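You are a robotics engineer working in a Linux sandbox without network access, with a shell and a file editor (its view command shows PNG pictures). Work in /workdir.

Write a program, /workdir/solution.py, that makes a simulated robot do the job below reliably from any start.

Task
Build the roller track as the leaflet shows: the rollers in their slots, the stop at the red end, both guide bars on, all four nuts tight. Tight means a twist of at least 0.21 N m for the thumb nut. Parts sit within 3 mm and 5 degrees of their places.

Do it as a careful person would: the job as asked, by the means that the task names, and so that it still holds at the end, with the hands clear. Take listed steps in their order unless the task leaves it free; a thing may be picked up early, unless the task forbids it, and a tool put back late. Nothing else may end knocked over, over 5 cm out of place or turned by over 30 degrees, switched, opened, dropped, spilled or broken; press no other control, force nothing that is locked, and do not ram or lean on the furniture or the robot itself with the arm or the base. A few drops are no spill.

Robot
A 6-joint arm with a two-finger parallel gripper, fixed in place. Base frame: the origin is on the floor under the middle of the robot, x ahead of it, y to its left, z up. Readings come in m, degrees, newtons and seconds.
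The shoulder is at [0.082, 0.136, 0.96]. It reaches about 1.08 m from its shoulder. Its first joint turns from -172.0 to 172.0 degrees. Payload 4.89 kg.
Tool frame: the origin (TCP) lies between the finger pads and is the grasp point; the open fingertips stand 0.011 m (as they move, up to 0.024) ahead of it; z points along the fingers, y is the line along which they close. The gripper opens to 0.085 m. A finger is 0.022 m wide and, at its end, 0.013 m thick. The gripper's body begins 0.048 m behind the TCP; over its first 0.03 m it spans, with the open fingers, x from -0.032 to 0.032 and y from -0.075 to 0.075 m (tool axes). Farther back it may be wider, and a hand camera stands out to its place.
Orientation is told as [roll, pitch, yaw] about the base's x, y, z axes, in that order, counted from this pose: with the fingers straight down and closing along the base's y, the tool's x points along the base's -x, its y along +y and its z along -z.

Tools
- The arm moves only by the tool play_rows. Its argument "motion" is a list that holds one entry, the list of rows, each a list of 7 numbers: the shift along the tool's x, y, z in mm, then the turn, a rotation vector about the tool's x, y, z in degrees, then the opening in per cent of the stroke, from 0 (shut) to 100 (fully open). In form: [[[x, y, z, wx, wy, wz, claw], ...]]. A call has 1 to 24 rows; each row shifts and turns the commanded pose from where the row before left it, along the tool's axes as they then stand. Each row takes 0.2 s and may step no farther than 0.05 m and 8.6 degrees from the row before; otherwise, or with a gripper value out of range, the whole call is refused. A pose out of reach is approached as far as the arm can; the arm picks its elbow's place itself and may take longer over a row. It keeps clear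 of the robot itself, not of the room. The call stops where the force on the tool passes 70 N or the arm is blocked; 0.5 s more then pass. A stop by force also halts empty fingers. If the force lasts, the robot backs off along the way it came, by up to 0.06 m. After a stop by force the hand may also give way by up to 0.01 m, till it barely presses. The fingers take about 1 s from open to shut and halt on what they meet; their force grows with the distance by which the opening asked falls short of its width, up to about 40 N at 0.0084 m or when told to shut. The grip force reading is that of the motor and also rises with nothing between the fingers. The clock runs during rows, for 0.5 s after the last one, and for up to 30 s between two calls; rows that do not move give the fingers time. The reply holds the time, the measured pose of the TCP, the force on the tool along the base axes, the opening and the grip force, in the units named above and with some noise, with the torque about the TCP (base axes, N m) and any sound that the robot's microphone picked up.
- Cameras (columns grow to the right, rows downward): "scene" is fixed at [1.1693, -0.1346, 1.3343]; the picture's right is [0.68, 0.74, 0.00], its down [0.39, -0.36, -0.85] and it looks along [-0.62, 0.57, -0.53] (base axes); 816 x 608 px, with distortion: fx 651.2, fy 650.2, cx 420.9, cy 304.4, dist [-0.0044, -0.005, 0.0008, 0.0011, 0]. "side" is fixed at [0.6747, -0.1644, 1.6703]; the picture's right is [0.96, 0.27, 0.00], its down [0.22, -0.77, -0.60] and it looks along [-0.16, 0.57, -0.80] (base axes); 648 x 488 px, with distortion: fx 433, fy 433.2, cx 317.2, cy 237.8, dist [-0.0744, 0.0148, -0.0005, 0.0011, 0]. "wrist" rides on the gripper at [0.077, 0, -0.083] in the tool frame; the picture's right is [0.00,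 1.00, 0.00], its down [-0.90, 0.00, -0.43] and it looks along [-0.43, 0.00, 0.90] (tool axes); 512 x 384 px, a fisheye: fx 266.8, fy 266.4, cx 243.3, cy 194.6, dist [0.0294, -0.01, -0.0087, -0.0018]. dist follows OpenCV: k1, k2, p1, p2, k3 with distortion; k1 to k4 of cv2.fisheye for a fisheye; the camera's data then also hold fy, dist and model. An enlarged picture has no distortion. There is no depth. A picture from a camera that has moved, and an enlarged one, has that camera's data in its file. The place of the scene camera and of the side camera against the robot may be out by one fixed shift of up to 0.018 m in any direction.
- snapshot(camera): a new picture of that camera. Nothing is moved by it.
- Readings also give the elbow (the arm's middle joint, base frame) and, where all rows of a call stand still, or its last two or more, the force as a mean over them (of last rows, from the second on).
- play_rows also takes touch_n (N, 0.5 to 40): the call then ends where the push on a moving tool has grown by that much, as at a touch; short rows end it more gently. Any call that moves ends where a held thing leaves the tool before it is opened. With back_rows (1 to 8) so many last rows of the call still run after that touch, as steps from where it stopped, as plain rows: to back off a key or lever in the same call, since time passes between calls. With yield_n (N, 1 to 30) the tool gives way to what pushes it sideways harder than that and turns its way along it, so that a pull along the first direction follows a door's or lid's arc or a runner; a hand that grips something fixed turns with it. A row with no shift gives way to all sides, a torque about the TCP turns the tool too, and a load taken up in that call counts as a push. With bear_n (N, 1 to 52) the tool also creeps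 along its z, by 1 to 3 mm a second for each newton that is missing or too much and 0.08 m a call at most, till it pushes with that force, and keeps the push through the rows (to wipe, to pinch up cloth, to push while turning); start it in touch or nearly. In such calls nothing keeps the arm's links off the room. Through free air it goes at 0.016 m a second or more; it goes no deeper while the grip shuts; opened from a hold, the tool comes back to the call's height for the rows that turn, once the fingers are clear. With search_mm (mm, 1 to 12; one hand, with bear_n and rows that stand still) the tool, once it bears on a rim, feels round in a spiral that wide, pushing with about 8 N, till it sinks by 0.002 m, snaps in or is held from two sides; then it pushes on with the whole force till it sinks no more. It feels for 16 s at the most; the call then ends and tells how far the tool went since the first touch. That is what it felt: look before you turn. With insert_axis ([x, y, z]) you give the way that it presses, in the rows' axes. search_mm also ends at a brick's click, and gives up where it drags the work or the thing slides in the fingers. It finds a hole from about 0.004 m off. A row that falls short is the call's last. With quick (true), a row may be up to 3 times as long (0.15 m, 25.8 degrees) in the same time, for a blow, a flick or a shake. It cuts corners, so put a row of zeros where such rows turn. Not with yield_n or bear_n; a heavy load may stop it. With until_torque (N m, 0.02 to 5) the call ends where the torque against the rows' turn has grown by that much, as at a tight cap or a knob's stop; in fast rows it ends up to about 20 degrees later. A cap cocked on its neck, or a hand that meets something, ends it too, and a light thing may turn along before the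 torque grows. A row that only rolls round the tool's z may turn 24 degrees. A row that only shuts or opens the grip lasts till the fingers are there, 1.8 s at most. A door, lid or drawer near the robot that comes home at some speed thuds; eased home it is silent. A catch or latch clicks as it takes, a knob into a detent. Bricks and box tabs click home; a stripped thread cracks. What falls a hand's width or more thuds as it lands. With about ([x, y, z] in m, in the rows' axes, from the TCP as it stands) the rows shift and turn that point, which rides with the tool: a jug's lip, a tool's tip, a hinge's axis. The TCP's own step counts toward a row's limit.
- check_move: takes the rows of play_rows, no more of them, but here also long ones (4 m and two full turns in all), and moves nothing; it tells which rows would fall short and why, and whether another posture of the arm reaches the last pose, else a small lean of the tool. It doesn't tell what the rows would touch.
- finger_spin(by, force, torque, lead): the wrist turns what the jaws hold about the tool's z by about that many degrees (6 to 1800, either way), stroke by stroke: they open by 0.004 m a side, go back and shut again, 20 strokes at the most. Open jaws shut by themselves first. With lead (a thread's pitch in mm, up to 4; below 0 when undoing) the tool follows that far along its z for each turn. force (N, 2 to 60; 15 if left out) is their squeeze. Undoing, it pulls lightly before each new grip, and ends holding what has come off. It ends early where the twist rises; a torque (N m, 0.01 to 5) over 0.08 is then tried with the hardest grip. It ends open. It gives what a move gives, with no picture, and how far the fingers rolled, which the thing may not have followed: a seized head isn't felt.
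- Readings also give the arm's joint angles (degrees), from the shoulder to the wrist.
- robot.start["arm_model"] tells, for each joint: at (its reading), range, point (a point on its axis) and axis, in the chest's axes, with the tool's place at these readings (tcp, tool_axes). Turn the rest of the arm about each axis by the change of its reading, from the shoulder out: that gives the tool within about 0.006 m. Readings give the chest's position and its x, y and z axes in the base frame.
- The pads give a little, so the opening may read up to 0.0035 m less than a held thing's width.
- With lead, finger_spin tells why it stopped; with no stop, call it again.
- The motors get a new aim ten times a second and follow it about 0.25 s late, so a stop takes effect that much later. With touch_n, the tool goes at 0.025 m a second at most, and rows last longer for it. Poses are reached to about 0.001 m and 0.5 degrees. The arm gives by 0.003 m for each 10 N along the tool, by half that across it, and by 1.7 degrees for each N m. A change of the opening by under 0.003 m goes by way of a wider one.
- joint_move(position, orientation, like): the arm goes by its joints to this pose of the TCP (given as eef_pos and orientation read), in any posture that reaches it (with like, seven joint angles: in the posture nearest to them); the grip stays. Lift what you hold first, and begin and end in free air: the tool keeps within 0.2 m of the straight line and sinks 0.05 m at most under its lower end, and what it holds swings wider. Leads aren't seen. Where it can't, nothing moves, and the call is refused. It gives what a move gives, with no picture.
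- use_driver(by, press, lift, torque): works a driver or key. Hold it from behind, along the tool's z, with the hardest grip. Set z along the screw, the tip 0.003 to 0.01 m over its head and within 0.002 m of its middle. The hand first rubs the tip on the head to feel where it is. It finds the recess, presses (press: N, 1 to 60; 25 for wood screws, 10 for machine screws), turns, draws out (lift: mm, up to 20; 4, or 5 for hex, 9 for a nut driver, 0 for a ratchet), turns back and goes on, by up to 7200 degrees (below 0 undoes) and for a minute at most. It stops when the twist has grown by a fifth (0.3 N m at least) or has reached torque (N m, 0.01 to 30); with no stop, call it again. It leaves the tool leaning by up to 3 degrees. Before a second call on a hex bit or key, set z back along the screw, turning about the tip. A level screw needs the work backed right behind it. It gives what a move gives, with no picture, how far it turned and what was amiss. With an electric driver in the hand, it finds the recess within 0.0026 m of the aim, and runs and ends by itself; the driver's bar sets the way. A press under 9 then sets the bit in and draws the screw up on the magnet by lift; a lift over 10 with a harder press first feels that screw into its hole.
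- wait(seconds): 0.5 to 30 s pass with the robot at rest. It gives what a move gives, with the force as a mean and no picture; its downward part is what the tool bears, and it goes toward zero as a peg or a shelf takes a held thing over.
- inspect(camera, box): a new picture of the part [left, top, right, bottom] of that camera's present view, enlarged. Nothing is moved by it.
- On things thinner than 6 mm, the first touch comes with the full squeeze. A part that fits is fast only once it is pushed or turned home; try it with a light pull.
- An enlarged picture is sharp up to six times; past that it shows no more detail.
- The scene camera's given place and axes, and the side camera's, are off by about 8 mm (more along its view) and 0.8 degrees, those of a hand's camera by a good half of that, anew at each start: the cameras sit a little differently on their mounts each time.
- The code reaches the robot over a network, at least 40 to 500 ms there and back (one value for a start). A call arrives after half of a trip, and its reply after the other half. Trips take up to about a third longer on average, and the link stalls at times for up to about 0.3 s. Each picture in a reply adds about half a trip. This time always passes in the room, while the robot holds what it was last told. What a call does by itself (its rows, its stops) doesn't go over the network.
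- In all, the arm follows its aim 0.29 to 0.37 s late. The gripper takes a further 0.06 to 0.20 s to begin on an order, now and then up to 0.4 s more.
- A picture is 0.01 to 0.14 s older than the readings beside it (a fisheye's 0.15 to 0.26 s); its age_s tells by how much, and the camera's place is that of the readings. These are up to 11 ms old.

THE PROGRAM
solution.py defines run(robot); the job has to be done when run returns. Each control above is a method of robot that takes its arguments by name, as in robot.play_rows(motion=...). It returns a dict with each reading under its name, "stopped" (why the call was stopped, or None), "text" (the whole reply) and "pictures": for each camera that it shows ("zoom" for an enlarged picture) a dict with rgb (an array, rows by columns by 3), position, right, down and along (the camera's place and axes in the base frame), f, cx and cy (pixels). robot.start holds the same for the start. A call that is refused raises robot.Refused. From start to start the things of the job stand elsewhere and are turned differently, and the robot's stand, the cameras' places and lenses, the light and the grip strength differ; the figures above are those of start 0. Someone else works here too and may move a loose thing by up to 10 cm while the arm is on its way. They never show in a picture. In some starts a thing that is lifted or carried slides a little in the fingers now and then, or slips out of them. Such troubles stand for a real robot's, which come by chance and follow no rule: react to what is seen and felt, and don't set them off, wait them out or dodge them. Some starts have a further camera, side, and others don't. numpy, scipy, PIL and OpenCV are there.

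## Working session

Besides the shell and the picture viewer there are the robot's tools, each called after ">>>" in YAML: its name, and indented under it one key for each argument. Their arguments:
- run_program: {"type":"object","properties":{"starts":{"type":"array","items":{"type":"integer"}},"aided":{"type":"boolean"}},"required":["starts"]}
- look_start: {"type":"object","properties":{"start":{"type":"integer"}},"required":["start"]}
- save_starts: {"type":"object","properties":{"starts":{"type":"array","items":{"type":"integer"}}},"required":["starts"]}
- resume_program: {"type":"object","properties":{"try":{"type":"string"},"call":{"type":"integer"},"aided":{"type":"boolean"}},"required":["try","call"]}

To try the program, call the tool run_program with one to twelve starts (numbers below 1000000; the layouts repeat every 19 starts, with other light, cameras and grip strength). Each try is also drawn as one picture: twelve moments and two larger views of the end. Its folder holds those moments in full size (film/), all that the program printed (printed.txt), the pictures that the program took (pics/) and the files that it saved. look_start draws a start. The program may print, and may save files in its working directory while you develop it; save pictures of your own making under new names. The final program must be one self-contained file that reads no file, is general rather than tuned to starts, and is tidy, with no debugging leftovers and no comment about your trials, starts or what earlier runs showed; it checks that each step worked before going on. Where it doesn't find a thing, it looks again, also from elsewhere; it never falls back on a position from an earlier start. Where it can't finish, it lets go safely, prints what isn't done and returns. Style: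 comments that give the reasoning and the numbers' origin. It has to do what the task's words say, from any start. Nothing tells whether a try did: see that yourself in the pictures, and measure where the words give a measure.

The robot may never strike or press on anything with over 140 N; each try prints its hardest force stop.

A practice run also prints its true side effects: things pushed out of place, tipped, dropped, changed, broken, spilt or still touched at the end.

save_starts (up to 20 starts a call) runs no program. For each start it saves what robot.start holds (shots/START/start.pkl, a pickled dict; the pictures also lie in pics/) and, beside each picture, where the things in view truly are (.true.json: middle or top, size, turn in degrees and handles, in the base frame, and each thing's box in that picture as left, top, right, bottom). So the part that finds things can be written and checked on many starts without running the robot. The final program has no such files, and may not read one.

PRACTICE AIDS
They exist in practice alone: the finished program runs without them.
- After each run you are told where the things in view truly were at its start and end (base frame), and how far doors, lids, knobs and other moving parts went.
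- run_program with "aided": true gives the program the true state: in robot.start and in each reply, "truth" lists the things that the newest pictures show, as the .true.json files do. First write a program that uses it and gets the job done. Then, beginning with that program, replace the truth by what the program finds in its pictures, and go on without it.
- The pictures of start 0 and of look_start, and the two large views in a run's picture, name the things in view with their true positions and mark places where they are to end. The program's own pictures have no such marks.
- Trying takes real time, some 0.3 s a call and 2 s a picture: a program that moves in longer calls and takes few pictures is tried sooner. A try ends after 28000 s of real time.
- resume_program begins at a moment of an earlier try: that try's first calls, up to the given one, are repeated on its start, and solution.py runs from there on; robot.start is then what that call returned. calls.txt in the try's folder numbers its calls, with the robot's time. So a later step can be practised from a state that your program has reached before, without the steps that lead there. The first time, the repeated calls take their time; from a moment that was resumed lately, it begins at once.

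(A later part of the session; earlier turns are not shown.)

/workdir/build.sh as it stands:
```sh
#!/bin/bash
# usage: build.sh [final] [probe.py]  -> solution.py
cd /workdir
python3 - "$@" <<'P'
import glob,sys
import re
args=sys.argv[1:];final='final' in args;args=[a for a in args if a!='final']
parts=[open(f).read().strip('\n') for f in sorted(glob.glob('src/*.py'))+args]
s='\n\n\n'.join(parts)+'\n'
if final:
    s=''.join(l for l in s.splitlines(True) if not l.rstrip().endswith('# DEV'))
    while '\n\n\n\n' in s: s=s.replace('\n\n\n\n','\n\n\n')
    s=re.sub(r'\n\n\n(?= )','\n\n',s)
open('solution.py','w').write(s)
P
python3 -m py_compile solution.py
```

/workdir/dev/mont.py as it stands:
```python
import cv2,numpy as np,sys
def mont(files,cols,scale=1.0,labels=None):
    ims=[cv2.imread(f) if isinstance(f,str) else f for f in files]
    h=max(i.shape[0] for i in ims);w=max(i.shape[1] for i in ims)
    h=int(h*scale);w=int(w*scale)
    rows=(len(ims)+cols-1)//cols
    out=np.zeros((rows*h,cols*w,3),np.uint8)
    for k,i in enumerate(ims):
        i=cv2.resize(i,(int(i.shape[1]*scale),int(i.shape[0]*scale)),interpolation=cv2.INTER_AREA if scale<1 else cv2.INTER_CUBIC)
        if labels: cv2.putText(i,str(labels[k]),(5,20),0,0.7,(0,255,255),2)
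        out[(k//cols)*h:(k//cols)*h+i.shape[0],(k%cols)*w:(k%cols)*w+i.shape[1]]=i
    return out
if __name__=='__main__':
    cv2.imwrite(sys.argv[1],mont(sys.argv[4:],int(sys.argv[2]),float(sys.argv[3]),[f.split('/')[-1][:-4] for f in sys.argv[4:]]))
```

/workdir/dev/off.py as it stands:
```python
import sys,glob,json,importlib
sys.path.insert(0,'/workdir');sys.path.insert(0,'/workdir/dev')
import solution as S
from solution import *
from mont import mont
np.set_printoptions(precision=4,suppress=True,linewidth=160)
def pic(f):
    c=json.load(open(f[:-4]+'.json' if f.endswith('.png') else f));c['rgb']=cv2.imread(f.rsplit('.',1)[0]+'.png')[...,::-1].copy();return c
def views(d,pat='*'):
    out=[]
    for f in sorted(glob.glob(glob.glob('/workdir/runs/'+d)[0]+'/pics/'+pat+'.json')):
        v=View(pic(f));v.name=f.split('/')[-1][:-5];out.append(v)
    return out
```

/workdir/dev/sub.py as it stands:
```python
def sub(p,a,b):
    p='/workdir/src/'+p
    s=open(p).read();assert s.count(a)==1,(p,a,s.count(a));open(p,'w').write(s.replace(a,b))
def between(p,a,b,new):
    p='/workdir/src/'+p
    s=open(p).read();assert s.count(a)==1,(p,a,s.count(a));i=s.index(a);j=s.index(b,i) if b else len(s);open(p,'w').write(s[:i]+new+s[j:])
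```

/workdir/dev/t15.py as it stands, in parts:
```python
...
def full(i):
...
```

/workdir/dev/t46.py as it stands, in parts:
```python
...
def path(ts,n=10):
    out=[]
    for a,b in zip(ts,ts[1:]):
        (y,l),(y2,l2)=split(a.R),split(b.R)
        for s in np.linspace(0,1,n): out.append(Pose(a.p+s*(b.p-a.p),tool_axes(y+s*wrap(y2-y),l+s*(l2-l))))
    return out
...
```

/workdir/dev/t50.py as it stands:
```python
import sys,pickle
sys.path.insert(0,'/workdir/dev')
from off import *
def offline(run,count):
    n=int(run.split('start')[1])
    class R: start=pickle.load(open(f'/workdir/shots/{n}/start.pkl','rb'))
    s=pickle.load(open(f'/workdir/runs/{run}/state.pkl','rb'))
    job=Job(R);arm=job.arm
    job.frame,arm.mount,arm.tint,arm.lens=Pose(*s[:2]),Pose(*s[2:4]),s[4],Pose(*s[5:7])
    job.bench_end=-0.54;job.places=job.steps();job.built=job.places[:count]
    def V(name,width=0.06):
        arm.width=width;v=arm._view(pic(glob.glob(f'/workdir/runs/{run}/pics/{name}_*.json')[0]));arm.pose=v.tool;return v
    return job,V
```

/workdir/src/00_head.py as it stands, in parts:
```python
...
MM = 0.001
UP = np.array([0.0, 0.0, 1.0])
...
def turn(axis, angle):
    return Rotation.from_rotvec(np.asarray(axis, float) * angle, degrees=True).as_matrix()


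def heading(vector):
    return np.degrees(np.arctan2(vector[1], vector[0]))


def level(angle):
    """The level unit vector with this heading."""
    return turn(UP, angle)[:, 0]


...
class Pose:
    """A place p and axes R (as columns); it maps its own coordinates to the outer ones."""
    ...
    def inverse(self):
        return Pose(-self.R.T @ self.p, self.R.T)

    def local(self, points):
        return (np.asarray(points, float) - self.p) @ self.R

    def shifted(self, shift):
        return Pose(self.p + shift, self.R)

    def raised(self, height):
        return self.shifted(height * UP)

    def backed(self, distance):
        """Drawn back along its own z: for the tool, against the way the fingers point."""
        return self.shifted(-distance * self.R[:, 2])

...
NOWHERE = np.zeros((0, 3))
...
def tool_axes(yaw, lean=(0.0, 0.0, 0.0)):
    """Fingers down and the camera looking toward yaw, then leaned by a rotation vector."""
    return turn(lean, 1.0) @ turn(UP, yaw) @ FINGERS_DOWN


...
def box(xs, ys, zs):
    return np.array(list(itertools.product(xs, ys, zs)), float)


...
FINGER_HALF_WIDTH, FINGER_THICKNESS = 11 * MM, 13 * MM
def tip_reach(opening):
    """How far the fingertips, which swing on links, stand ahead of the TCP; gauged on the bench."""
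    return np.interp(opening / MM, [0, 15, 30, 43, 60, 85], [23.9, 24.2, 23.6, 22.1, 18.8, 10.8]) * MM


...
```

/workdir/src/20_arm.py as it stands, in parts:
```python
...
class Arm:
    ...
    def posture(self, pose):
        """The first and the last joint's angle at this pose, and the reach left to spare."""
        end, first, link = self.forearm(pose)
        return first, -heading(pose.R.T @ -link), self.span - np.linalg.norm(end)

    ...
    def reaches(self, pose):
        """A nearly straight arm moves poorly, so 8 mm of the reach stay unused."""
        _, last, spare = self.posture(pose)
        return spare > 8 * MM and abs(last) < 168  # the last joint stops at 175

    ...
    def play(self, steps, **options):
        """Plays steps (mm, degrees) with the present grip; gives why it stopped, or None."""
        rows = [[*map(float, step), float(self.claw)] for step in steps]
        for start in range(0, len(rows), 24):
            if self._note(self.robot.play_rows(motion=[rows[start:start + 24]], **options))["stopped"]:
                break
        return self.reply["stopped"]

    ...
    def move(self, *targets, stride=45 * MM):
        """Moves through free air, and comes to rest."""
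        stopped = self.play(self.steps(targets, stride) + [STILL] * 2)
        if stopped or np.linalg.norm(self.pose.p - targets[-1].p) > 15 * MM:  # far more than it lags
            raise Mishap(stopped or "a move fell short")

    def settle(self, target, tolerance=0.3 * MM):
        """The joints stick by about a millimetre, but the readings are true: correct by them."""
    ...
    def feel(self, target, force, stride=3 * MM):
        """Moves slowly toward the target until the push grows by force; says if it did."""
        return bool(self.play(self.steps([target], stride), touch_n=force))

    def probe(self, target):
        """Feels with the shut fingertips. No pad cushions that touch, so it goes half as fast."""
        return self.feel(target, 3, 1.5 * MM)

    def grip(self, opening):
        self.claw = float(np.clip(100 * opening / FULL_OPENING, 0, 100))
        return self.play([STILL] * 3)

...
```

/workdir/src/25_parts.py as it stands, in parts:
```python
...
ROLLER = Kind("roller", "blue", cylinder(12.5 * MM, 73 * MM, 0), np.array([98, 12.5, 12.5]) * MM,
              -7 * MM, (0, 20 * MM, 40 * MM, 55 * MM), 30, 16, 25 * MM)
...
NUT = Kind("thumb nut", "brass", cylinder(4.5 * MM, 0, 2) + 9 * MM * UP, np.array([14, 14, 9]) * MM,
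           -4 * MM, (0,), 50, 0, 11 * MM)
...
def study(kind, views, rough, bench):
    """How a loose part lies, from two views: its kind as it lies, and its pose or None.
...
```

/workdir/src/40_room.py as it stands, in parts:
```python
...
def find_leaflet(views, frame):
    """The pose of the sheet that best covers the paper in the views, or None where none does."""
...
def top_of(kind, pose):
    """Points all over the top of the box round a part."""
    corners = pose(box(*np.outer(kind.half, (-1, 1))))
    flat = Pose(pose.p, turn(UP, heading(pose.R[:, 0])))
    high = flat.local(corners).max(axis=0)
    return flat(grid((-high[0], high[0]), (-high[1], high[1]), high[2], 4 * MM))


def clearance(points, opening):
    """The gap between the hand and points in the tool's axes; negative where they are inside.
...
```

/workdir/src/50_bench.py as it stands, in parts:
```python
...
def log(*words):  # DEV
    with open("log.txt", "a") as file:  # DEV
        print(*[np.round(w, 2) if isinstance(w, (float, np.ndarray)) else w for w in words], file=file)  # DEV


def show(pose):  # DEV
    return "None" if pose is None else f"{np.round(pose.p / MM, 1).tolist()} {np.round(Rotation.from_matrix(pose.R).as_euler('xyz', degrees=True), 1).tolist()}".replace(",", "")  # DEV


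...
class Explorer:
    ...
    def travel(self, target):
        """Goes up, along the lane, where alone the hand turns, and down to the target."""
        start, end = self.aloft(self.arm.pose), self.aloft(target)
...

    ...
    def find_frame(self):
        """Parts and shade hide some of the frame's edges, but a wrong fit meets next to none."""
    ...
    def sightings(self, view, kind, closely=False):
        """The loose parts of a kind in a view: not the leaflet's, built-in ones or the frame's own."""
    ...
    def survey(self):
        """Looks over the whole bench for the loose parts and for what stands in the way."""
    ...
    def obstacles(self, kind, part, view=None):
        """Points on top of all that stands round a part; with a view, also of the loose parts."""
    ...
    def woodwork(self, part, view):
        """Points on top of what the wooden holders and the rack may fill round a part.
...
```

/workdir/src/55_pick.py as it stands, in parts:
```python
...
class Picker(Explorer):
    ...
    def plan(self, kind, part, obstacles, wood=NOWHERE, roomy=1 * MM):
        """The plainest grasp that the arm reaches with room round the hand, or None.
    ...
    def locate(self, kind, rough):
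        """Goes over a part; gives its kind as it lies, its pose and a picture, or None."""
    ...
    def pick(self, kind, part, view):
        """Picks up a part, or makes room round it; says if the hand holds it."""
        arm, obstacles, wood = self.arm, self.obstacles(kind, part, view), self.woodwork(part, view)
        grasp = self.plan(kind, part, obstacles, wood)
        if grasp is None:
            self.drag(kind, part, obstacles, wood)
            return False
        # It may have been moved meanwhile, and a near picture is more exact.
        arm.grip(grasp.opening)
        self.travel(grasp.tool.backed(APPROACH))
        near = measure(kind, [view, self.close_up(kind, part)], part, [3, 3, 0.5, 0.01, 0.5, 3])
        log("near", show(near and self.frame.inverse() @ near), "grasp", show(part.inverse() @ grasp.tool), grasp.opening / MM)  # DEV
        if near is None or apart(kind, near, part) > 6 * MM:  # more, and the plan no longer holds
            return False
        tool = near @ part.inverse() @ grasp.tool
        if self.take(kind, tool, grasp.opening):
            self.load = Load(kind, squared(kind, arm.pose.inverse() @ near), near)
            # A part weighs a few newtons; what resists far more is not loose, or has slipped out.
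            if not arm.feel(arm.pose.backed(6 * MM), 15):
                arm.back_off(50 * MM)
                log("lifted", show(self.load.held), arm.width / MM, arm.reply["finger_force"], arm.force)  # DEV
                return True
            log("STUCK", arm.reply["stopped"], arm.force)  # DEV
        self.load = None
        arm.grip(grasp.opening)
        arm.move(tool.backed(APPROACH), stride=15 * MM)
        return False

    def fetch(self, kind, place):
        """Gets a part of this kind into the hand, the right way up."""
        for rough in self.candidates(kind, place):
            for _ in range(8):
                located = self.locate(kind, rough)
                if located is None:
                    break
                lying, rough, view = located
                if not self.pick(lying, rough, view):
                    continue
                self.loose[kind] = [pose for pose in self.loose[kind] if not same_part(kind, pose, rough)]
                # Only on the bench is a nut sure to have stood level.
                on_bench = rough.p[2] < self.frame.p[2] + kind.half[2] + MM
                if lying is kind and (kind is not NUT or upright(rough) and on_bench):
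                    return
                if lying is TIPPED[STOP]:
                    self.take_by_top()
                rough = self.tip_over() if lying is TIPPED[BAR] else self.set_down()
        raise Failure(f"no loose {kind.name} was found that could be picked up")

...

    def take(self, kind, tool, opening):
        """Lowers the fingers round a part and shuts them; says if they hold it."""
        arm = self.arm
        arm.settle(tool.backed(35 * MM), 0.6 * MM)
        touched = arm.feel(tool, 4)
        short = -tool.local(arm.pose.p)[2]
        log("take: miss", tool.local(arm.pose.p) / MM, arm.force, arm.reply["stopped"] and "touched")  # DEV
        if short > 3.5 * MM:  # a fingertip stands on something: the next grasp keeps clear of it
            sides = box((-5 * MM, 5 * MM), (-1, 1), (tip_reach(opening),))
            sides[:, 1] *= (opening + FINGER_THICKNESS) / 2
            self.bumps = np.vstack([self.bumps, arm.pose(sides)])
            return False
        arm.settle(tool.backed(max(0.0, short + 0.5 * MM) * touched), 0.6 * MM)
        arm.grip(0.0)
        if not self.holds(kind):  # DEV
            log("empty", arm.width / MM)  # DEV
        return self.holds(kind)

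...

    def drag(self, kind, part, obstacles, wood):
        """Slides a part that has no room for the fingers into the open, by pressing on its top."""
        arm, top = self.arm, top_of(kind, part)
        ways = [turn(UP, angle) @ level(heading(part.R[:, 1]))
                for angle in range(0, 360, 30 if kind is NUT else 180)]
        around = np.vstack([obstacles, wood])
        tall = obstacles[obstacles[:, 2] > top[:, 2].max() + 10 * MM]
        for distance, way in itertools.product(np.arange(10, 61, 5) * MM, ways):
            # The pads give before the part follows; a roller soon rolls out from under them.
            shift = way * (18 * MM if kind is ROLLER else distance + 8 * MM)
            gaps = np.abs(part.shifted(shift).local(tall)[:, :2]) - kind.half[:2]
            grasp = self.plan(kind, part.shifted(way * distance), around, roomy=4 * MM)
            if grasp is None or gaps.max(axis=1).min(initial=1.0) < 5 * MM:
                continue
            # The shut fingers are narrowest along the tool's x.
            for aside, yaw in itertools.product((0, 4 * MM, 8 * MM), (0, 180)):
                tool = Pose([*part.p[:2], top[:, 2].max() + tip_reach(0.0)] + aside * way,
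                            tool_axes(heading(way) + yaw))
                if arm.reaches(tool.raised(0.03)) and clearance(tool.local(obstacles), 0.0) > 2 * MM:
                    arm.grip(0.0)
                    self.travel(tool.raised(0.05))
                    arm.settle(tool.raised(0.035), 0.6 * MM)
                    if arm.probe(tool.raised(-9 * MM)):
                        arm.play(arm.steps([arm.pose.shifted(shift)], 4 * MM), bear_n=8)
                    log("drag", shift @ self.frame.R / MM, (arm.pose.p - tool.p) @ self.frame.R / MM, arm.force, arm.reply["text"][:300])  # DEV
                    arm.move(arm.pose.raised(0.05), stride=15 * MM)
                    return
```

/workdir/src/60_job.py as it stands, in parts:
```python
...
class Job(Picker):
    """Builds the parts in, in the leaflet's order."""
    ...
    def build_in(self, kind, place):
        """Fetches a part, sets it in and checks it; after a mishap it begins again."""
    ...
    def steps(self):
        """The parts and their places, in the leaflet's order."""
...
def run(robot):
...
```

```bash
cd /workdir && cat > dev/t51.py <<'P'
from t50 import *
job,V=offline('051_start229',7)
job.views=[V(k,0.0852) for k in (323,325,327,329,331,333)]
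job.leaflet=find_leaflet(job.views[1:4],job.frame)
F=job.frame.inverse()
for a,b,z in ((337,339,342),(354,356,359),(368,370,374),(385,387,391),(399,401,404),(413,415,418),(425,427,None),(431,433,None)):
    v2=V(b);v=V(a)
    seen=job.sightings(v,ROLLER)
    if not seen: print(a,'none');continue
    lying,part=study(ROLLER,[v,v2],seen[0],0.74)
    ob,wood=job.obstacles(ROLLER,part,v),job.woodwork(part,v)
    g=job.plan(ROLLER,part,ob,wood)
    loc=part.local(wood);m=np.abs(loc[:,0])<0.08
    print(a,show(F@part),'wood',len(wood),'nearest y',np.sort(np.abs(loc[m,1]))[:3]/MM,'plan',show(part.inverse()@g.tool),g.opening,clearance(g.tool.local(wood),g.opening)/MM,'spare',job.arm.posture(g.tool)[2]/MM)
    if z: print('   hand at',show(part.inverse()@V(z).tool))
mont_files=[f'/workdir/runs/051_start229/pics/{k}.png' for k in ('337_wrist','342_zoom','385_wrist','391_zoom','413_wrist','425_wrist')]
import subprocess;subprocess.run(['python3','/workdir/dev/mont.py','/workdir/view/a.png','3','0.8',*mont_files])
P
cd dev && python3 t51.py
```

```text
337 [511.4 67.4 12.5] [0.0 0.0 87.9] wood 1177 nearest y [11.3136 11.5699 11.753 ] plan [0.0 0.0 15.8] [180.0 0.0 180.0] 0.037000000000000005 -12.500127104919482 spare 40.12001522532849
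   hand at [-1.0 -0.2 71.7] [179.8 -0.3 179.6]
354 [511.2 67.4 12.5] [0.0 0.0 87.8] wood 1133 nearest y [11.1253 11.3986 11.6719] plan [0.0 0.0 15.8] [180.0 0.0 180.0] 0.037000000000000005 -12.500127104919486 spare 40.261620716361854
   hand at [-40.8 3.4 72.6] [-180.0 -0.1 179.7]
368 [511.2 67.8 12.5] [0.0 0.0 87.8] wood 1165 nearest y [11.1271 11.4003 11.6734] plan [0.0 0.0 15.8] [180.0 0.0 180.0] 0.037000000000000005 -12.500127104919486 spare 39.991639569219586
   hand at [-21.3 -1.9 69.6] [179.8 0.1 -179.8]
385 [511.0 67.8 12.5] [0.0 0.0 -91.9] wood 1047 nearest y [13.1836 13.4212 13.6589] plan [0.0 0.0 15.8] [180.0 0.0 180.0] 0.037000000000000005 -12.500127104919486 spare 40.12701969718091
   hand at [-43.3 -12.9 71.8] [168.0 -0.0 180.0]
399 [511.0 67.6 12.5] [0.0 0.0 -92.0] wood 1150 nearest y [12.674  14.6203 15.1126] plan [0.0 0.0 15.8] [180.0 0.0 180.0] 0.037000000000000005 -12.500127104919486 spare 40.18790187621213
   hand at [-18.5 2.2 68.6] [179.9 0.1 -179.9]
413 [511.2 67.5 12.5] [0.0 0.0 87.7] wood 1183 nearest y [11.0844 11.3613 11.6383] plan [0.0 0.0 15.8] [180.0 0.0 180.0] 0.037000000000000005 -12.500127104919486 spare 40.17882213761958
   hand at [-75.4 -0.1 66.7] [-179.9 15.1 -179.8]
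425 [511.5 67.5 12.5] [0.0 0.0 87.8] wood 1183 nearest y [11.2059 11.4719 11.738 ] plan [0.0 0.0 15.8] [180.0 0.0 180.0] 0.037000000000000005 -12.500127104919482 spare 40.052108878569804
431 [511.3 67.4 12.5] [0.0 0.0 87.8] wood 1193 nearest y [11.1644 11.4342 11.7039] plan [0.0 0.0 15.8] [180.0 0.0 180.0] 0.037000000000000005 -12.500127104919482 spare 40.180786839697504
```

View /workdir/view/a.png

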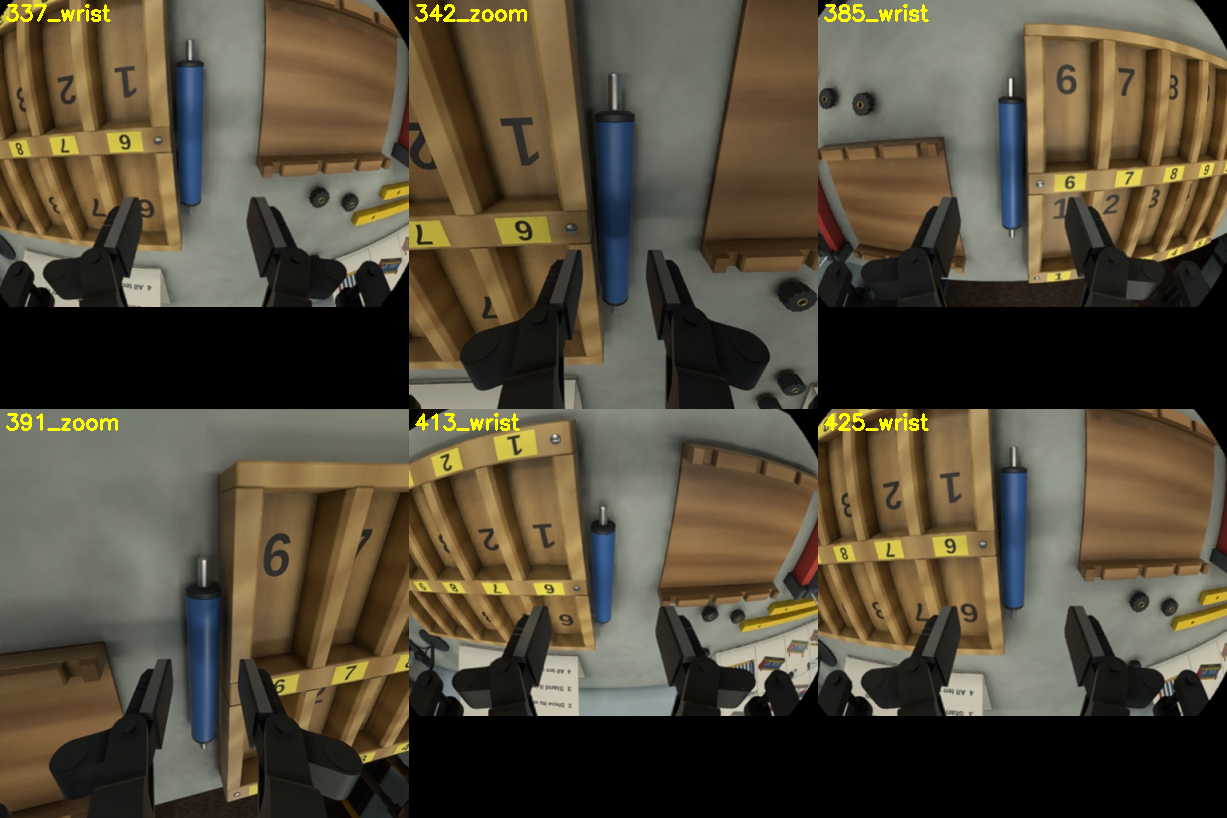

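```bash
cd /workdir && grep -l "^drag" runs/*/log.txt | wc -l; python3 - <<'P'
import sys
sys.path.insert(0,'dev')
from sub import *
f='55_pick.py'
sub(f,'''        if self.take(kind, tool, grasp.opening):
''','''        if self.take(kind, tool, grasp.opening, wood):
''')
sub(f,'''    def take(self, kind, tool, opening):
''','''    def note_bump(self, opening, wood):
        """Marks what the fingertips stand on: the wood there if any shows, else both their places."""
        pose, outer = self.arm.pose, opening / 2 + FINGER_THICKNESS
        tips = box((-5 * MM, 5 * MM), np.array([-1, 1]) * (outer - 6 * MM), (tip_reach(opening),))
        near = np.all(np.abs(pose.local(wood)[:, :2]) < [50 * MM, outer + 20 * MM], axis=1)
        on_wood = clearance(pose.local(wood), opening) < 0
        self.bumps = np.vstack([self.bumps, wood[near] if on_wood else pose(tips)])
        log("BUMP", on_wood, show(self.frame.inverse() @ pose), opening / MM)  # DEV

    def take(self, kind, tool, opening, wood=NOWHERE):
''')
between(f,'''        if short > 3.5 * MM:  # a fingertip''','''        arm.settle(tool.backed(max(0.0, short''','''        if short > 3.5 * MM:  # the pads would hold too little of it
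            self.note_bump(opening, wood)
            return False
''')
sub(f,'''            for _ in range(8):
                located''','''            for _ in range(12):  # making room round it may take several goes
                located''')
between(f,'''    def drag(self, kind, part, obstacles, wood):''',None,'''    def way_out(self, kind, part, obstacles):
        """How to drag a part to where it can be gripped: the tool on its top and its shift, or None."""
        top = top_of(kind, part)[:, 2].max()
        tall = obstacles[obstacles[:, 2] > top + 10 * MM]
        ways = [turn(UP, angle) @ level(heading(part.R[:, 1]))
                for angle in range(0, 360, 30 if kind is NUT else 180)]
        # The pads give by 8 mm before a part slides. A roller goes half as far as they do, until
        # it comes out from under them, so it is best begun at their front edge.
        asides = np.array([-6, -3, 0, 3, 6] if kind is ROLLER else [0, 4, 8]) * MM
        for distance, way in itertools.product(np.arange(10, 61, 5) * MM, ways):
            gaps = np.abs(part.shifted(way * (distance + 8 * MM)).local(tall)[:, :2]) - kind.half[:2]
            if (gaps.max(axis=1).min(initial=1.0) < 5 * MM
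                    or self.plan(kind, part.shifted(way * distance), obstacles, roomy=4 * MM) is None):
                continue
            for aside, yaw in itertools.product(asides, (0, 180)):
                # The shut fingers are narrowest along the tool's x.
                tool = Pose([*part.p[:2], top + tip_reach(0.0)] + aside * way, tool_axes(heading(way) + yaw))
                if self.arm.reaches(tool.raised(0.03)) and clearance(tool.local(obstacles), 0.0) > 2 * MM:
                    rolled = 2 * min(distance, FINGER_HALF_WIDTH - aside)
                    return tool, way * (rolled if kind is ROLLER else distance + 8 * MM)
        return None

    def drag(self, kind, part, obstacles, wood):
        """Slides a part that has no room for the fingers into the open, by pressing on its top."""
        arm = self.arm
        way = self.way_out(kind, part, np.vstack([obstacles, wood])) or self.way_out(kind, part, obstacles)
        if way is None:
            log("NOWAY")  # DEV
            return
        tool, shift = way
        arm.grip(0.0)
        self.travel(tool.raised(0.05))
        arm.settle(tool.raised(0.035), 0.6 * MM)
        touched = arm.probe(tool.raised(-9 * MM))
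        if arm.pose.p[2] > tool.p[2] + 6 * MM:
            self.note_bump(0.0, wood)
        elif touched:
            arm.play(arm.steps([arm.pose.shifted(shift)], 4 * MM), bear_n=8)
        log("drag", shift @ self.frame.R / MM, (arm.pose.p - tool.p) @ self.frame.R / MM, arm.force, arm.reply["text"][:300])  # DEV
        arm.move(arm.pose.raised(0.05), stride=15 * MM)
''')
P
cat > dev/p_rack.py <<'P'
def run(robot):
    job = Job(robot)
    arm = job.arm
    job.find_frame()
    job.survey()
    kind, place = job.steps()[7]
    rough = max(job.loose[kind], key=lambda pose: job.frame.local(pose.p)[0])
    _, part, view = job.locate(kind, rough)
    way = part.R[:, 1] * np.sign(part.R[:, 1] @ job.frame.R[:, 0])
    tool = Pose(part.p - 0.028 * way + (tip_reach(0) - 0.003) * UP, tool_axes(heading(way)))
    if not arm.reaches(tool):
        tool = Pose(tool.p, tool_axes(heading(way) + 180))
    arm.grip(0.0)
    job.travel(tool.raised(0.06))
    arm.feel(tool, 3)
    arm.feel(arm.pose.shifted(0.08 * way), 5, 1.5 * MM)
    arm.move(arm.pose.shifted(-0.003 * way), arm.pose.shifted(-0.003 * way).raised(0.08), stride=0.01)
    job.survey()
    job.loose[kind] = [max(job.loose[kind], key=lambda pose: job.frame.local(pose.p)[0])]
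    job.build_in(kind, place)
P
./build.sh dev/p_rack.py
```

```text
42
```

>>> run_program:
  starts: [229,10,11]
  aided: true

```text
start 229: the program ran to its end; ended at 479 s after 191 calls; force stops 0; side effects: none; picture: runs/054_start229/film.png
truly, at the start (base frame, m): track roller middle [0.179, 0.706, 0.756], turned -81.0 degrees; track roller middle [0.289, 0.677, 0.766], turned -42.0 degrees; track roller middle [0.33, 0.64, 0.766], turned -42.0 degrees; track roller middle [0.372, 0.602, 0.766], turned -42.0 degrees; track roller middle [0.711, 0.271, 0.766], turned -46.0 degrees; track roller middle [0.75, 0.231, 0.766], turned -46.0 degrees; track roller middle [0.79, 0.191, 0.766], turned -46.0 degrees; track roller middle [0.926, 0.143, 0.752], turned 123.0 degrees; end stop middle [0.475, 0.886, 0.761], turned 64.0 degrees; guide bar middle [0.706, 0.561, 0.748], turned -44.0 degrees; guide bar middle [0.643, 0.566, 0.748], turned -45.0 degrees; thumb nut middle [0.844, 0.369, 0.749], turned 45.0 degrees; thumb nut middle [0.878, 0.311, 0.749], turned -122.0 degrees; thumb nut middle [1.003, 0.482, 0.749], turned -88.0 degrees; thumb nut middle [0.955, 0.451, 0.749], turned 131.0 degrees; roller holder middle [0.31, 0.659, 0.755], turned -42.0 degrees
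truly, at the end (base frame, m): track roller middle [0.179, 0.706, 0.756], turned -81.0 degrees; track roller middle [0.289, 0.677, 0.766], turned -42.0 degrees; track roller middle [0.33, 0.64, 0.766], turned -42.0 degrees; track roller middle [0.372, 0.602, 0.766], turned -42.0 degrees; track roller middle [0.711, 0.271, 0.766], turned -46.0 degrees; track roller middle [0.75, 0.231, 0.766], turned -46.0 degrees; track roller middle [0.79, 0.191, 0.766], turned -46.0 degrees; track roller middle [0.621, 0.345, 0.776], turned -45.0 degrees; end stop middle [0.475, 0.886, 0.761], turned 64.0 degrees; guide bar middle [0.706, 0.561, 0.748], turned -44.0 degrees; guide bar middle [0.643, 0.566, 0.748], turned -45.0 degrees; thumb nut middle [0.844, 0.369, 0.749], turned 45.0 degrees; thumb nut middle [0.878, 0.311, 0.749], turned -122.0 degrees; thumb nut middle [1.003, 0.482, 0.749], turned -88.0 degrees; thumb nut middle [0.955, 0.451, 0.749], turned 131.0 degrees; roller holder middle [0.77, 0.211, 0.755], turned -46.0 degrees

start 10: the program ran to its end; ended at 421 s after 207 calls; force stops 0; side effects: none; picture: runs/054_start10/film.png
truly, at the start (base frame, m): track roller middle [0.115, 0.644, 0.766], turned -50.0 degrees; track roller middle [0.151, 0.601, 0.766], turned -50.0 degrees; track roller middle [0.187, 0.557, 0.766], turned -50.0 degrees; track roller middle [0.222, 0.514, 0.766], turned -50.0 degrees; track roller middle [0.604, 0.123, 0.766], turned -40.0 degrees; track roller middle [0.647, 0.086, 0.766], turned -40.0 degrees; track roller middle [0.69, 0.05, 0.766], turned -40.0 degrees; track roller middle [0.734, -0.049, 0.752], turned -31.0 degrees; end stop middle [0.274, 0.785, 0.761], turned 131.0 degrees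; guide bar middle [0.61, 0.444, 0.748], turned -42.0 degrees; guide bar middle [0.487, 0.471, 0.748], turned -47.0 degrees; thumb nut middle [0.711, 0.249, 0.749], turned -108.0 degrees; thumb nut middle [0.788, 0.181, 0.749], turned 109.0 degrees; thumb nut middle [0.786, 0.401, 0.749], turned 9.0 degrees; thumb nut middle [0.857, 0.137, 0.749], turned 176.0 degrees; roller holder middle [0.668, 0.068, 0.755], turned -40.0 degrees
truly, at the end (base frame, m): track roller middle [0.115, 0.644, 0.766], turned -50.0 degrees; track roller middle [0.151, 0.601, 0.766], turned -50.0 degrees; track roller middle [0.187, 0.557, 0.766], turned -50.0 degrees; track roller middle [0.222, 0.514, 0.766], turned -50.0 degrees; track roller middle [0.515, 0.24, 0.776], turned -45.0 degrees; track roller middle [0.647, 0.086, 0.766], turned -40.0 degrees; track roller middle [0.69, 0.05, 0.766], turned -40.0 degrees; track roller middle [0.752, -0.062, 0.752], turned -45.0 degrees; end stop middle [0.274, 0.785, 0.761], turned 131.0 degrees; guide bar middle [0.61, 0.444, 0.748], turned -42.0 degrees; guide bar middle [0.487, 0.471, 0.748], turned -47.0 degrees; thumb nut middle [0.711, 0.249, 0.749], turned -108.0 degrees; thumb nut middle [0.788, 0.181, 0.749], turned 109.0 degrees; thumb nut middle [0.786, 0.401, 0.749], turned 9.0 degrees; thumb nut middle [0.857, 0.137, 0.749], turned 176.0 degrees; roller holder middle [0.668, 0.068, 0.755], turned -40.0 degrees

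start 11: the program ran to its end; ended at 215 s after 107 calls; force stops 0; side effects: none; picture: runs/054_start11/film.png
truly, at the start (base frame, m): track roller middle [0.031, 0.817, 0.752], turned -68.0 degrees; track roller middle [0.029, 0.661, 0.766], turned -48.0 degrees; track roller middle [0.066, 0.62, 0.766], turned -48.0 degrees; track roller middle [0.104, 0.579, 0.766], turned -48.0 degrees; track roller middle [0.457, 0.183, 0.766], turned -44.0 degrees; track roller middle [0.498, 0.144, 0.766], turned -44.0 degrees; track roller middle [0.538, 0.105, 0.766], turned -44.0 degrees; track roller middle [0.676, 0.132, 0.752], turned 161.0 degrees; end stop middle [0.258, 0.832, 0.761], turned -80.0 degrees; guide bar middle [0.416, 0.585, 0.748], turned -45.0 degrees; guide bar middle [0.35, 0.576, 0.748], turned -46.0 degrees; thumb nut middle [0.551, 0.334, 0.749], turned -152.0 degrees; thumb nut middle [0.509, 0.309, 0.749], turned -44.0 degrees; thumb nut middle [0.65, 0.259, 0.749], turned 85.0 degrees; thumb nut middle [0.737, 0.312, 0.749], turned 140.0 degrees; roller holder middle [0.518, 0.125, 0.755], turned -44.0 degrees
truly, at the end (base frame, m): track roller middle [0.031, 0.817, 0.752], turned -68.0 degrees; track roller middle [0.029, 0.661, 0.766], turned -48.0 degrees; track roller middle [0.066, 0.62, 0.766], turned -48.0 degrees; track roller middle [0.104, 0.579, 0.766], turned -48.0 degrees; track roller middle [0.457, 0.183, 0.766], turned -44.0 degrees; track roller middle [0.498, 0.144, 0.766], turned -44.0 degrees; track roller middle [0.538, 0.105, 0.766], turned -44.0 degrees; track roller middle [0.376, 0.312, 0.776], turned 135.0 degrees; end stop middle [0.258, 0.832, 0.761], turned -80.0 degrees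; guide bar middle [0.416, 0.585, 0.748], turned -45.0 degrees; guide bar middle [0.35, 0.576, 0.748], turned -46.0 degrees; thumb nut middle [0.551, 0.334, 0.749], turned -152.0 degrees; thumb nut middle [0.509, 0.309, 0.749], turned -44.0 degrees; thumb nut middle [0.65, 0.259, 0.749], turned 85.0 degrees; thumb nut middle [0.737, 0.312, 0.749], turned 140.0 degrees; roller holder middle [0.518, 0.125, 0.755], turned -44.0 degrees
```

```bash
cd /workdir; for s in 229 10 11; do echo == $s; grep -v "trial" runs/054_start$s/log.txt | tail -n +4 | cut -c1-125 | head -48; done
```

```text
== 229
survey [8, 2, 2, 4] end -0.54 [36.9 363.4 133.5] [64.0 0.0 8.6]
locate roller True [515.7 69.1 20.0] [0.0 0.0 89.9] [516.7 67.6 12.5] [0.0 0.0 89.8]
near [516.8 68.2 12.7] [0.0 0.7 89.9] grasp [0.0 0.0 15.8] [180.0 0.0 180.0] 37.0
take: miss [  0.96   0.04 -28.41] [0.2 1.5 0.4] touched
BUMP True [516.7 67.8 56.9] [179.8 -0.5 -90.0] 37.0
locate roller True [515.9 71.3 20.0] [0.0 0.0 89.9] [517.1 68.0 12.5] [0.0 0.0 89.7]
near [516.9 68.6 11.8] [0.0 0.0 90.0] grasp [-63.8 0.0 15.2] [180.0 -30.0 -0.0] 37.0
take: miss [  0.99  -0.16 -36.27] [-0.7  1.2  2. ] touched
BUMP True [516.7 -12.5 59.0] [179.6 -29.7 90.0] 37.0
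locate roller True [514.5 66.6 20.0] [0.0 0.0 -89.9] [516.1 67.8 12.5] [0.0 0.0 -89.9]
drag [-10.    -0.01   0.  ] [-10.17  -0.04  -0.7 ] [-1.1 -1.6  8.9] time_s: 256.7
eef_pos: [0.928, 0.1359, 0.7882]
orientation: [-0.1, 0.0, 135.4]
contact_force: [-1.1, -1.6, 8.9]
ft_torque: [-0.12, -0.02, -0.01]
grip_width: 0.0
finger_force: 20.3
joint angles: [0.1, 66.4, 0.0, 38.4, 104.9, 90.0, -135.3]
elbow: [0.4463, 0.0066, 1.1309]
joints allow a turn about the 
locate roller True [510.3 67.5 20.0] [0.0 0.0 -89.9] [511.5 68.3 12.5] [0.0 0.0 -89.9]
drag [-10.    -0.01   0.  ] [-9.78  1.05 -0.8 ] [-2.9 -0.7  8. ] time_s: 310.9
eef_pos: [0.9261, 0.14, 0.7881]
orientation: [0.0, 0.2, 134.8]
contact_force: [-2.9, -0.7, 8.0]
ft_torque: [-0.05, 0.0, -0.02]
grip_width: 0.0
finger_force: 20.8
joint angles: [0.4, 66.0, 0.0, 39.2, 105.4, 90.1, -134.3]
elbow: [0.4488, 0.0105, 1.1321]
joints allow a turn about the tool
locate roller True [505.4 68.8 20.0] [0.0 0.0 90.1] [506.6 67.6 12.5] [0.0 0.0 89.8]
drag [-16.     0.06   0.  ] [-14.46   0.64  -0.2 ] [-1.1 -1.5  8.3] time_s: 355.8
eef_pos: [0.9207, 0.1438, 0.7887]
orientation: [-0.3, 0.2, 134.7]
contact_force: [-1.1, -1.5, 8.3]
ft_torque: [-0.08, 0.01, -0.02]
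grip_width: 0.0003
finger_force: 20.9
joint angles: [0.6, 64.9, 0.0, 41.5, 106.8, 90.0, -134.1]
elbow: [0.4435, 0.0115, 1.141]
joints allow a turn about th
locate roller True [482.5 67.2 20.0] [0.0 0.0 -89.9] [483.3 68.4 12.5] [0.0 0.0 -90.0]
drag [-20.   0.   0.] [-19.7   -0.41  -0.6 ] [-0.8 -0.5  8. ] time_s: 408.5
eef_pos: [0.9067, 0.1575, 0.7883]
orientation: [-0.2, -0.1, 135.1]
contact_force: [-0.8, -0.5, 8.0]
ft_torque: [-0.02, 0.06, -0.01]
== 10
survey [8, 2, 2, 4] end -0.54 [-52.9 369.6 133.5] [64.0 0.0 3.7]
locate roller True [516.2 -47.0 20.0] [0.0 0.0 90.2] [516.7 -47.9 12.5] [0.0 0.0 90.1]
near [517.5 -46.9 12.5] [-0.0 0.5 90.0] grasp [0.0 0.0 15.8] [180.0 0.0 180.0] 37.0
take: miss [ -0.31  -0.29 -28.36] [-0.1  0.1 -0.7] touched
BUMP True [517.8 -46.2 56.6] [-179.5 -0.4 -90.3] 37.0
locate roller True [516.2 -44.2 20.0] [0.0 0.0 90.0] [517.3 -46.9 12.5] [0.0 0.0 89.8]
near [516.8 -47.5 12.5] [0.0 0.3 90.0] grasp [-62.1 0.0 15.3] [180.0 -25.0 -0.0] 37.0
take: miss [  0.12   0.6  -28.3 ] [-0.1 -0.2 -0.1] touched
BUMP True [517.3 -121.3 53.8] [179.6 -24.7 90.0] 37.0
locate roller True [515.4 -50.4 20.0] [0.0 0.0 -90.0] [516.2 -47.5 12.5] [0.0 0.0 -90.0]
near [516.6 -48.1 12.2] [-0.0 0.4 -90.1] grasp [-63.8 0.0 15.2] [180.0 -30.0 -0.0] 37.0
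take: miss [  0.36  -0.41 -35.9 ] [-0.8 -0.4  0.4] touched
BUMP True [517.1 33.0 59.2] [-179.9 -29.3 -89.8] 37.0
locate roller True [516.1 -46.9 20.0] [0.0 0.0 90.0] [517.0 -47.6 12.5] [0.0 0.0 89.7]
NOWAY
locate roller True [516.0 -47.0 20.0] [0.0 0.0 90.1] [517.0 -47.6 12.5] [0.0 0.0 89.8]
NOWAY
locate roller True [516.0 -46.4 20.0] [0.0 0.0 90.1] [516.9 -47.7 12.5] [0.0 0.0 89.7]
NOWAY
locate roller True [516.2 -47.0 20.0] [0.0 0.0 90.2] [516.8 -47.9 12.5] [0.0 0.0 89.9]
NOWAY
locate roller True [516.4 -46.9 20.0] [0.0 0.0 89.8] [516.9 -47.5 12.5] [0.0 0.0 89.8]
NOWAY
locate roller True [515.9 -46.8 20.0] [0.0 0.0 90.3] [516.8 -47.6 12.5] [0.0 0.0 89.7]
NOWAY
locate roller True [516.2 -46.5 20.0] [0.0 0.0 90.1] [516.6 -47.8 12.5] [0.0 0.0 89.9]
NOWAY
locate roller True [516.2 -46.5 20.0] [0.0 0.0 90.0] [517.0 -47.6 12.5] [0.0 0.0 89.8]
NOWAY
locate roller True [516.0 -46.8 20.0] [0.0 0.0 89.9] [517.2 -47.6 12.5] [0.0 0.0 89.7]
NOWAY
survey [8, 2, 2, 5] end -0.54 [-53.0 369.9 133.5] [64.0 0.0 3.8]
locate roller True [280.7 -15.4 20.0] [0.0 0.0 94.5] [281.4 -21.0 25.9] [-0.0 0.4 94.4]
near [281.3 -20.7 25.8] [0.0 0.3 94.5] grasp [0.0 0.0 15.8] [180.0 0.0 180.0] 37.0
take: miss [-0.44 -0.64  0.59] [ 0.5 -0.8 -0.5] None
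lifted [-0.4 -0.0 16.1] [180.0 -0.3 180.0] 24.3 29.1 [-0.15  0.16 -0.77]
in hand [-1.0 -0.1 16.4] [180.0 -0.1 -180.0] 24.3
seat [ 0.22 -0.09 -0.39] [ 0.8 -0.1 -0.1] [ 0.01 -0.06 -0.07] touched
sits roller [-0.4 -0.1 -2.0] [-0.0 -1.0 0.1]
BUILT roller 421.3
== 11
survey [8, 1, 2, 4] end -0.54 [67.9 391.5 133.5] [64.0 0.0 -0.8]
locate roller True [474.8 87.3 20.0] [0.0 0.0 115.8] [475.2 86.0 12.5] [0.0 0.0 115.9]
near [474.7 85.9 12.3] [0.0 0.2 116.0] grasp [20.0 0.0 15.8] [180.0 0.0 -0.0] 37.0
take: miss [-0.69  0.67  1.42] [0.5 0.4 0.1] None
lifted [-21.0 -0.0 16.0] [180.0 0.1 0.0] 24.5 40.2 [ 0.07  0.06 -1.12]
in hand [-22.2 0.1 16.2] [180.0 -0.6 0.1] 24.5
seat [ 0.64 -0.18  0.92] [-1.6  0.  -0.8] [ 0.   -0.01  0.  ] touched
sits roller [-0.4 -0.4 -3.5] [0.0 1.9 0.0]
BUILT roller 214.5
```

```bash
cd /workdir && ./build.sh && ls runs/054_start10/pics/*.png | sed 's/.*\///' | awk -F_ '$1>=50 && $1<170' | tr '\n' ' '; tail -22 runs/054_start229/log.txt | grep -v trial | cut -c1-125 | tail -9
```

```text
052_wrist.png 054_wrist.png 057_wrist.png 059_wrist.png 062_wrist.png 066_wrist.png 068_wrist.png 079_wrist.png 082_wrist.png 084_wrist.png 087_wrist.png 089_wrist.png 092_wrist.png 096_wrist.png 098_wrist.png 102_zoom.png 114_wrist.png 117_wrist.png 122_zoom.png 135_wrist.png 137_wrist.png 142_zoom.png 152_wrist.png 154_wrist.png 157_wrist.png 160_wrist.png 163_wrist.png 165_wrist.png 169_wrist.png joints allow a turn about the
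locate roller True [471.0 67.3 20.0] [0.0 0.0 -89.9] [472.2 68.5 12.5] [0.0 0.0 -90.0]
near [472.2 68.6 12.8] [0.0 0.3 -90.0] grasp [20.0 -4.0 18.8] [-168.0 0.0 -0.0] 37.0
take: miss [-0.25  0.05 -1.13] [0.3 0.  0.2] None
lifted [-19.8 0.0 18.8] [180.0 -0.2 0.0] 25.4 30.2 [-0.55 -0.16 -0.82]
in hand [-20.5 -0.1 18.9] [180.0 0.7 -0.2] 24.8
seat [-0.76 -0.21 -0.27] [ 0.3 -0.1  0.1] [ 0.06 -0.04  0.01] touched
sits roller [0.1 0.0 -2.4] [-0.0 -1.2 0.1]
BUILT roller 478.2
```

```bash
cd /workdir && cat > dev/t52.py <<'P'
from t50 import *
import time
job,V=offline('054_start10',0)
job.views=[V('%03d'%k,0.0852) for k in (79,82,84,87,89,92)]
job.leaflet=find_leaflet(job.views[1:4],job.frame)
F=job.frame.inverse()
v2=V(154);v=V(152)
seen=job.sightings(v,ROLLER);seen=max(seen,key=lambda p:F(p.p)[0])
lying,part=study(ROLLER,[v,v2],seen,0.74)
ob,wood=job.obstacles(ROLLER,part,v),job.woodwork(part,v)
im=np.full((700,700,3),255,np.uint8)
def P(p): l=(p-part.p)@job.frame.R;return (int(350+l[0]*2800),int(350-l[1]*2800))
for p in wood: h=int((p[2]-0.74)/0.05*255);cv2.circle(im,P(p),6,(0,255-h,h),-1)
for p in ob: h=int(min(1,(p[2]-0.74)/0.05)*255);cv2.circle(im,P(p),2,(255,0,h),-1)
cv2.polylines(im,[np.array([P(p) for p in part(np.array([[-.078,-.0125,0],[.078,-.0125,0],[.078,.0125,0],[-.078,.0125,0]]))])],True,(0,0,0))
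cv2.imwrite('/workdir/view/b.png',im)
t=time.time();print(job.plan(ROLLER,part,np.vstack([ob,wood])),time.time()-t)
import subprocess;subprocess.run(['python3','/workdir/dev/mont.py','/workdir/view/a.png','2','1','/workdir/view/b.png','/workdir/runs/054_start10/pics/152_wrist.png'])
P
cd dev && python3 t52.py
```

```text
None 2.0520131587982178
```

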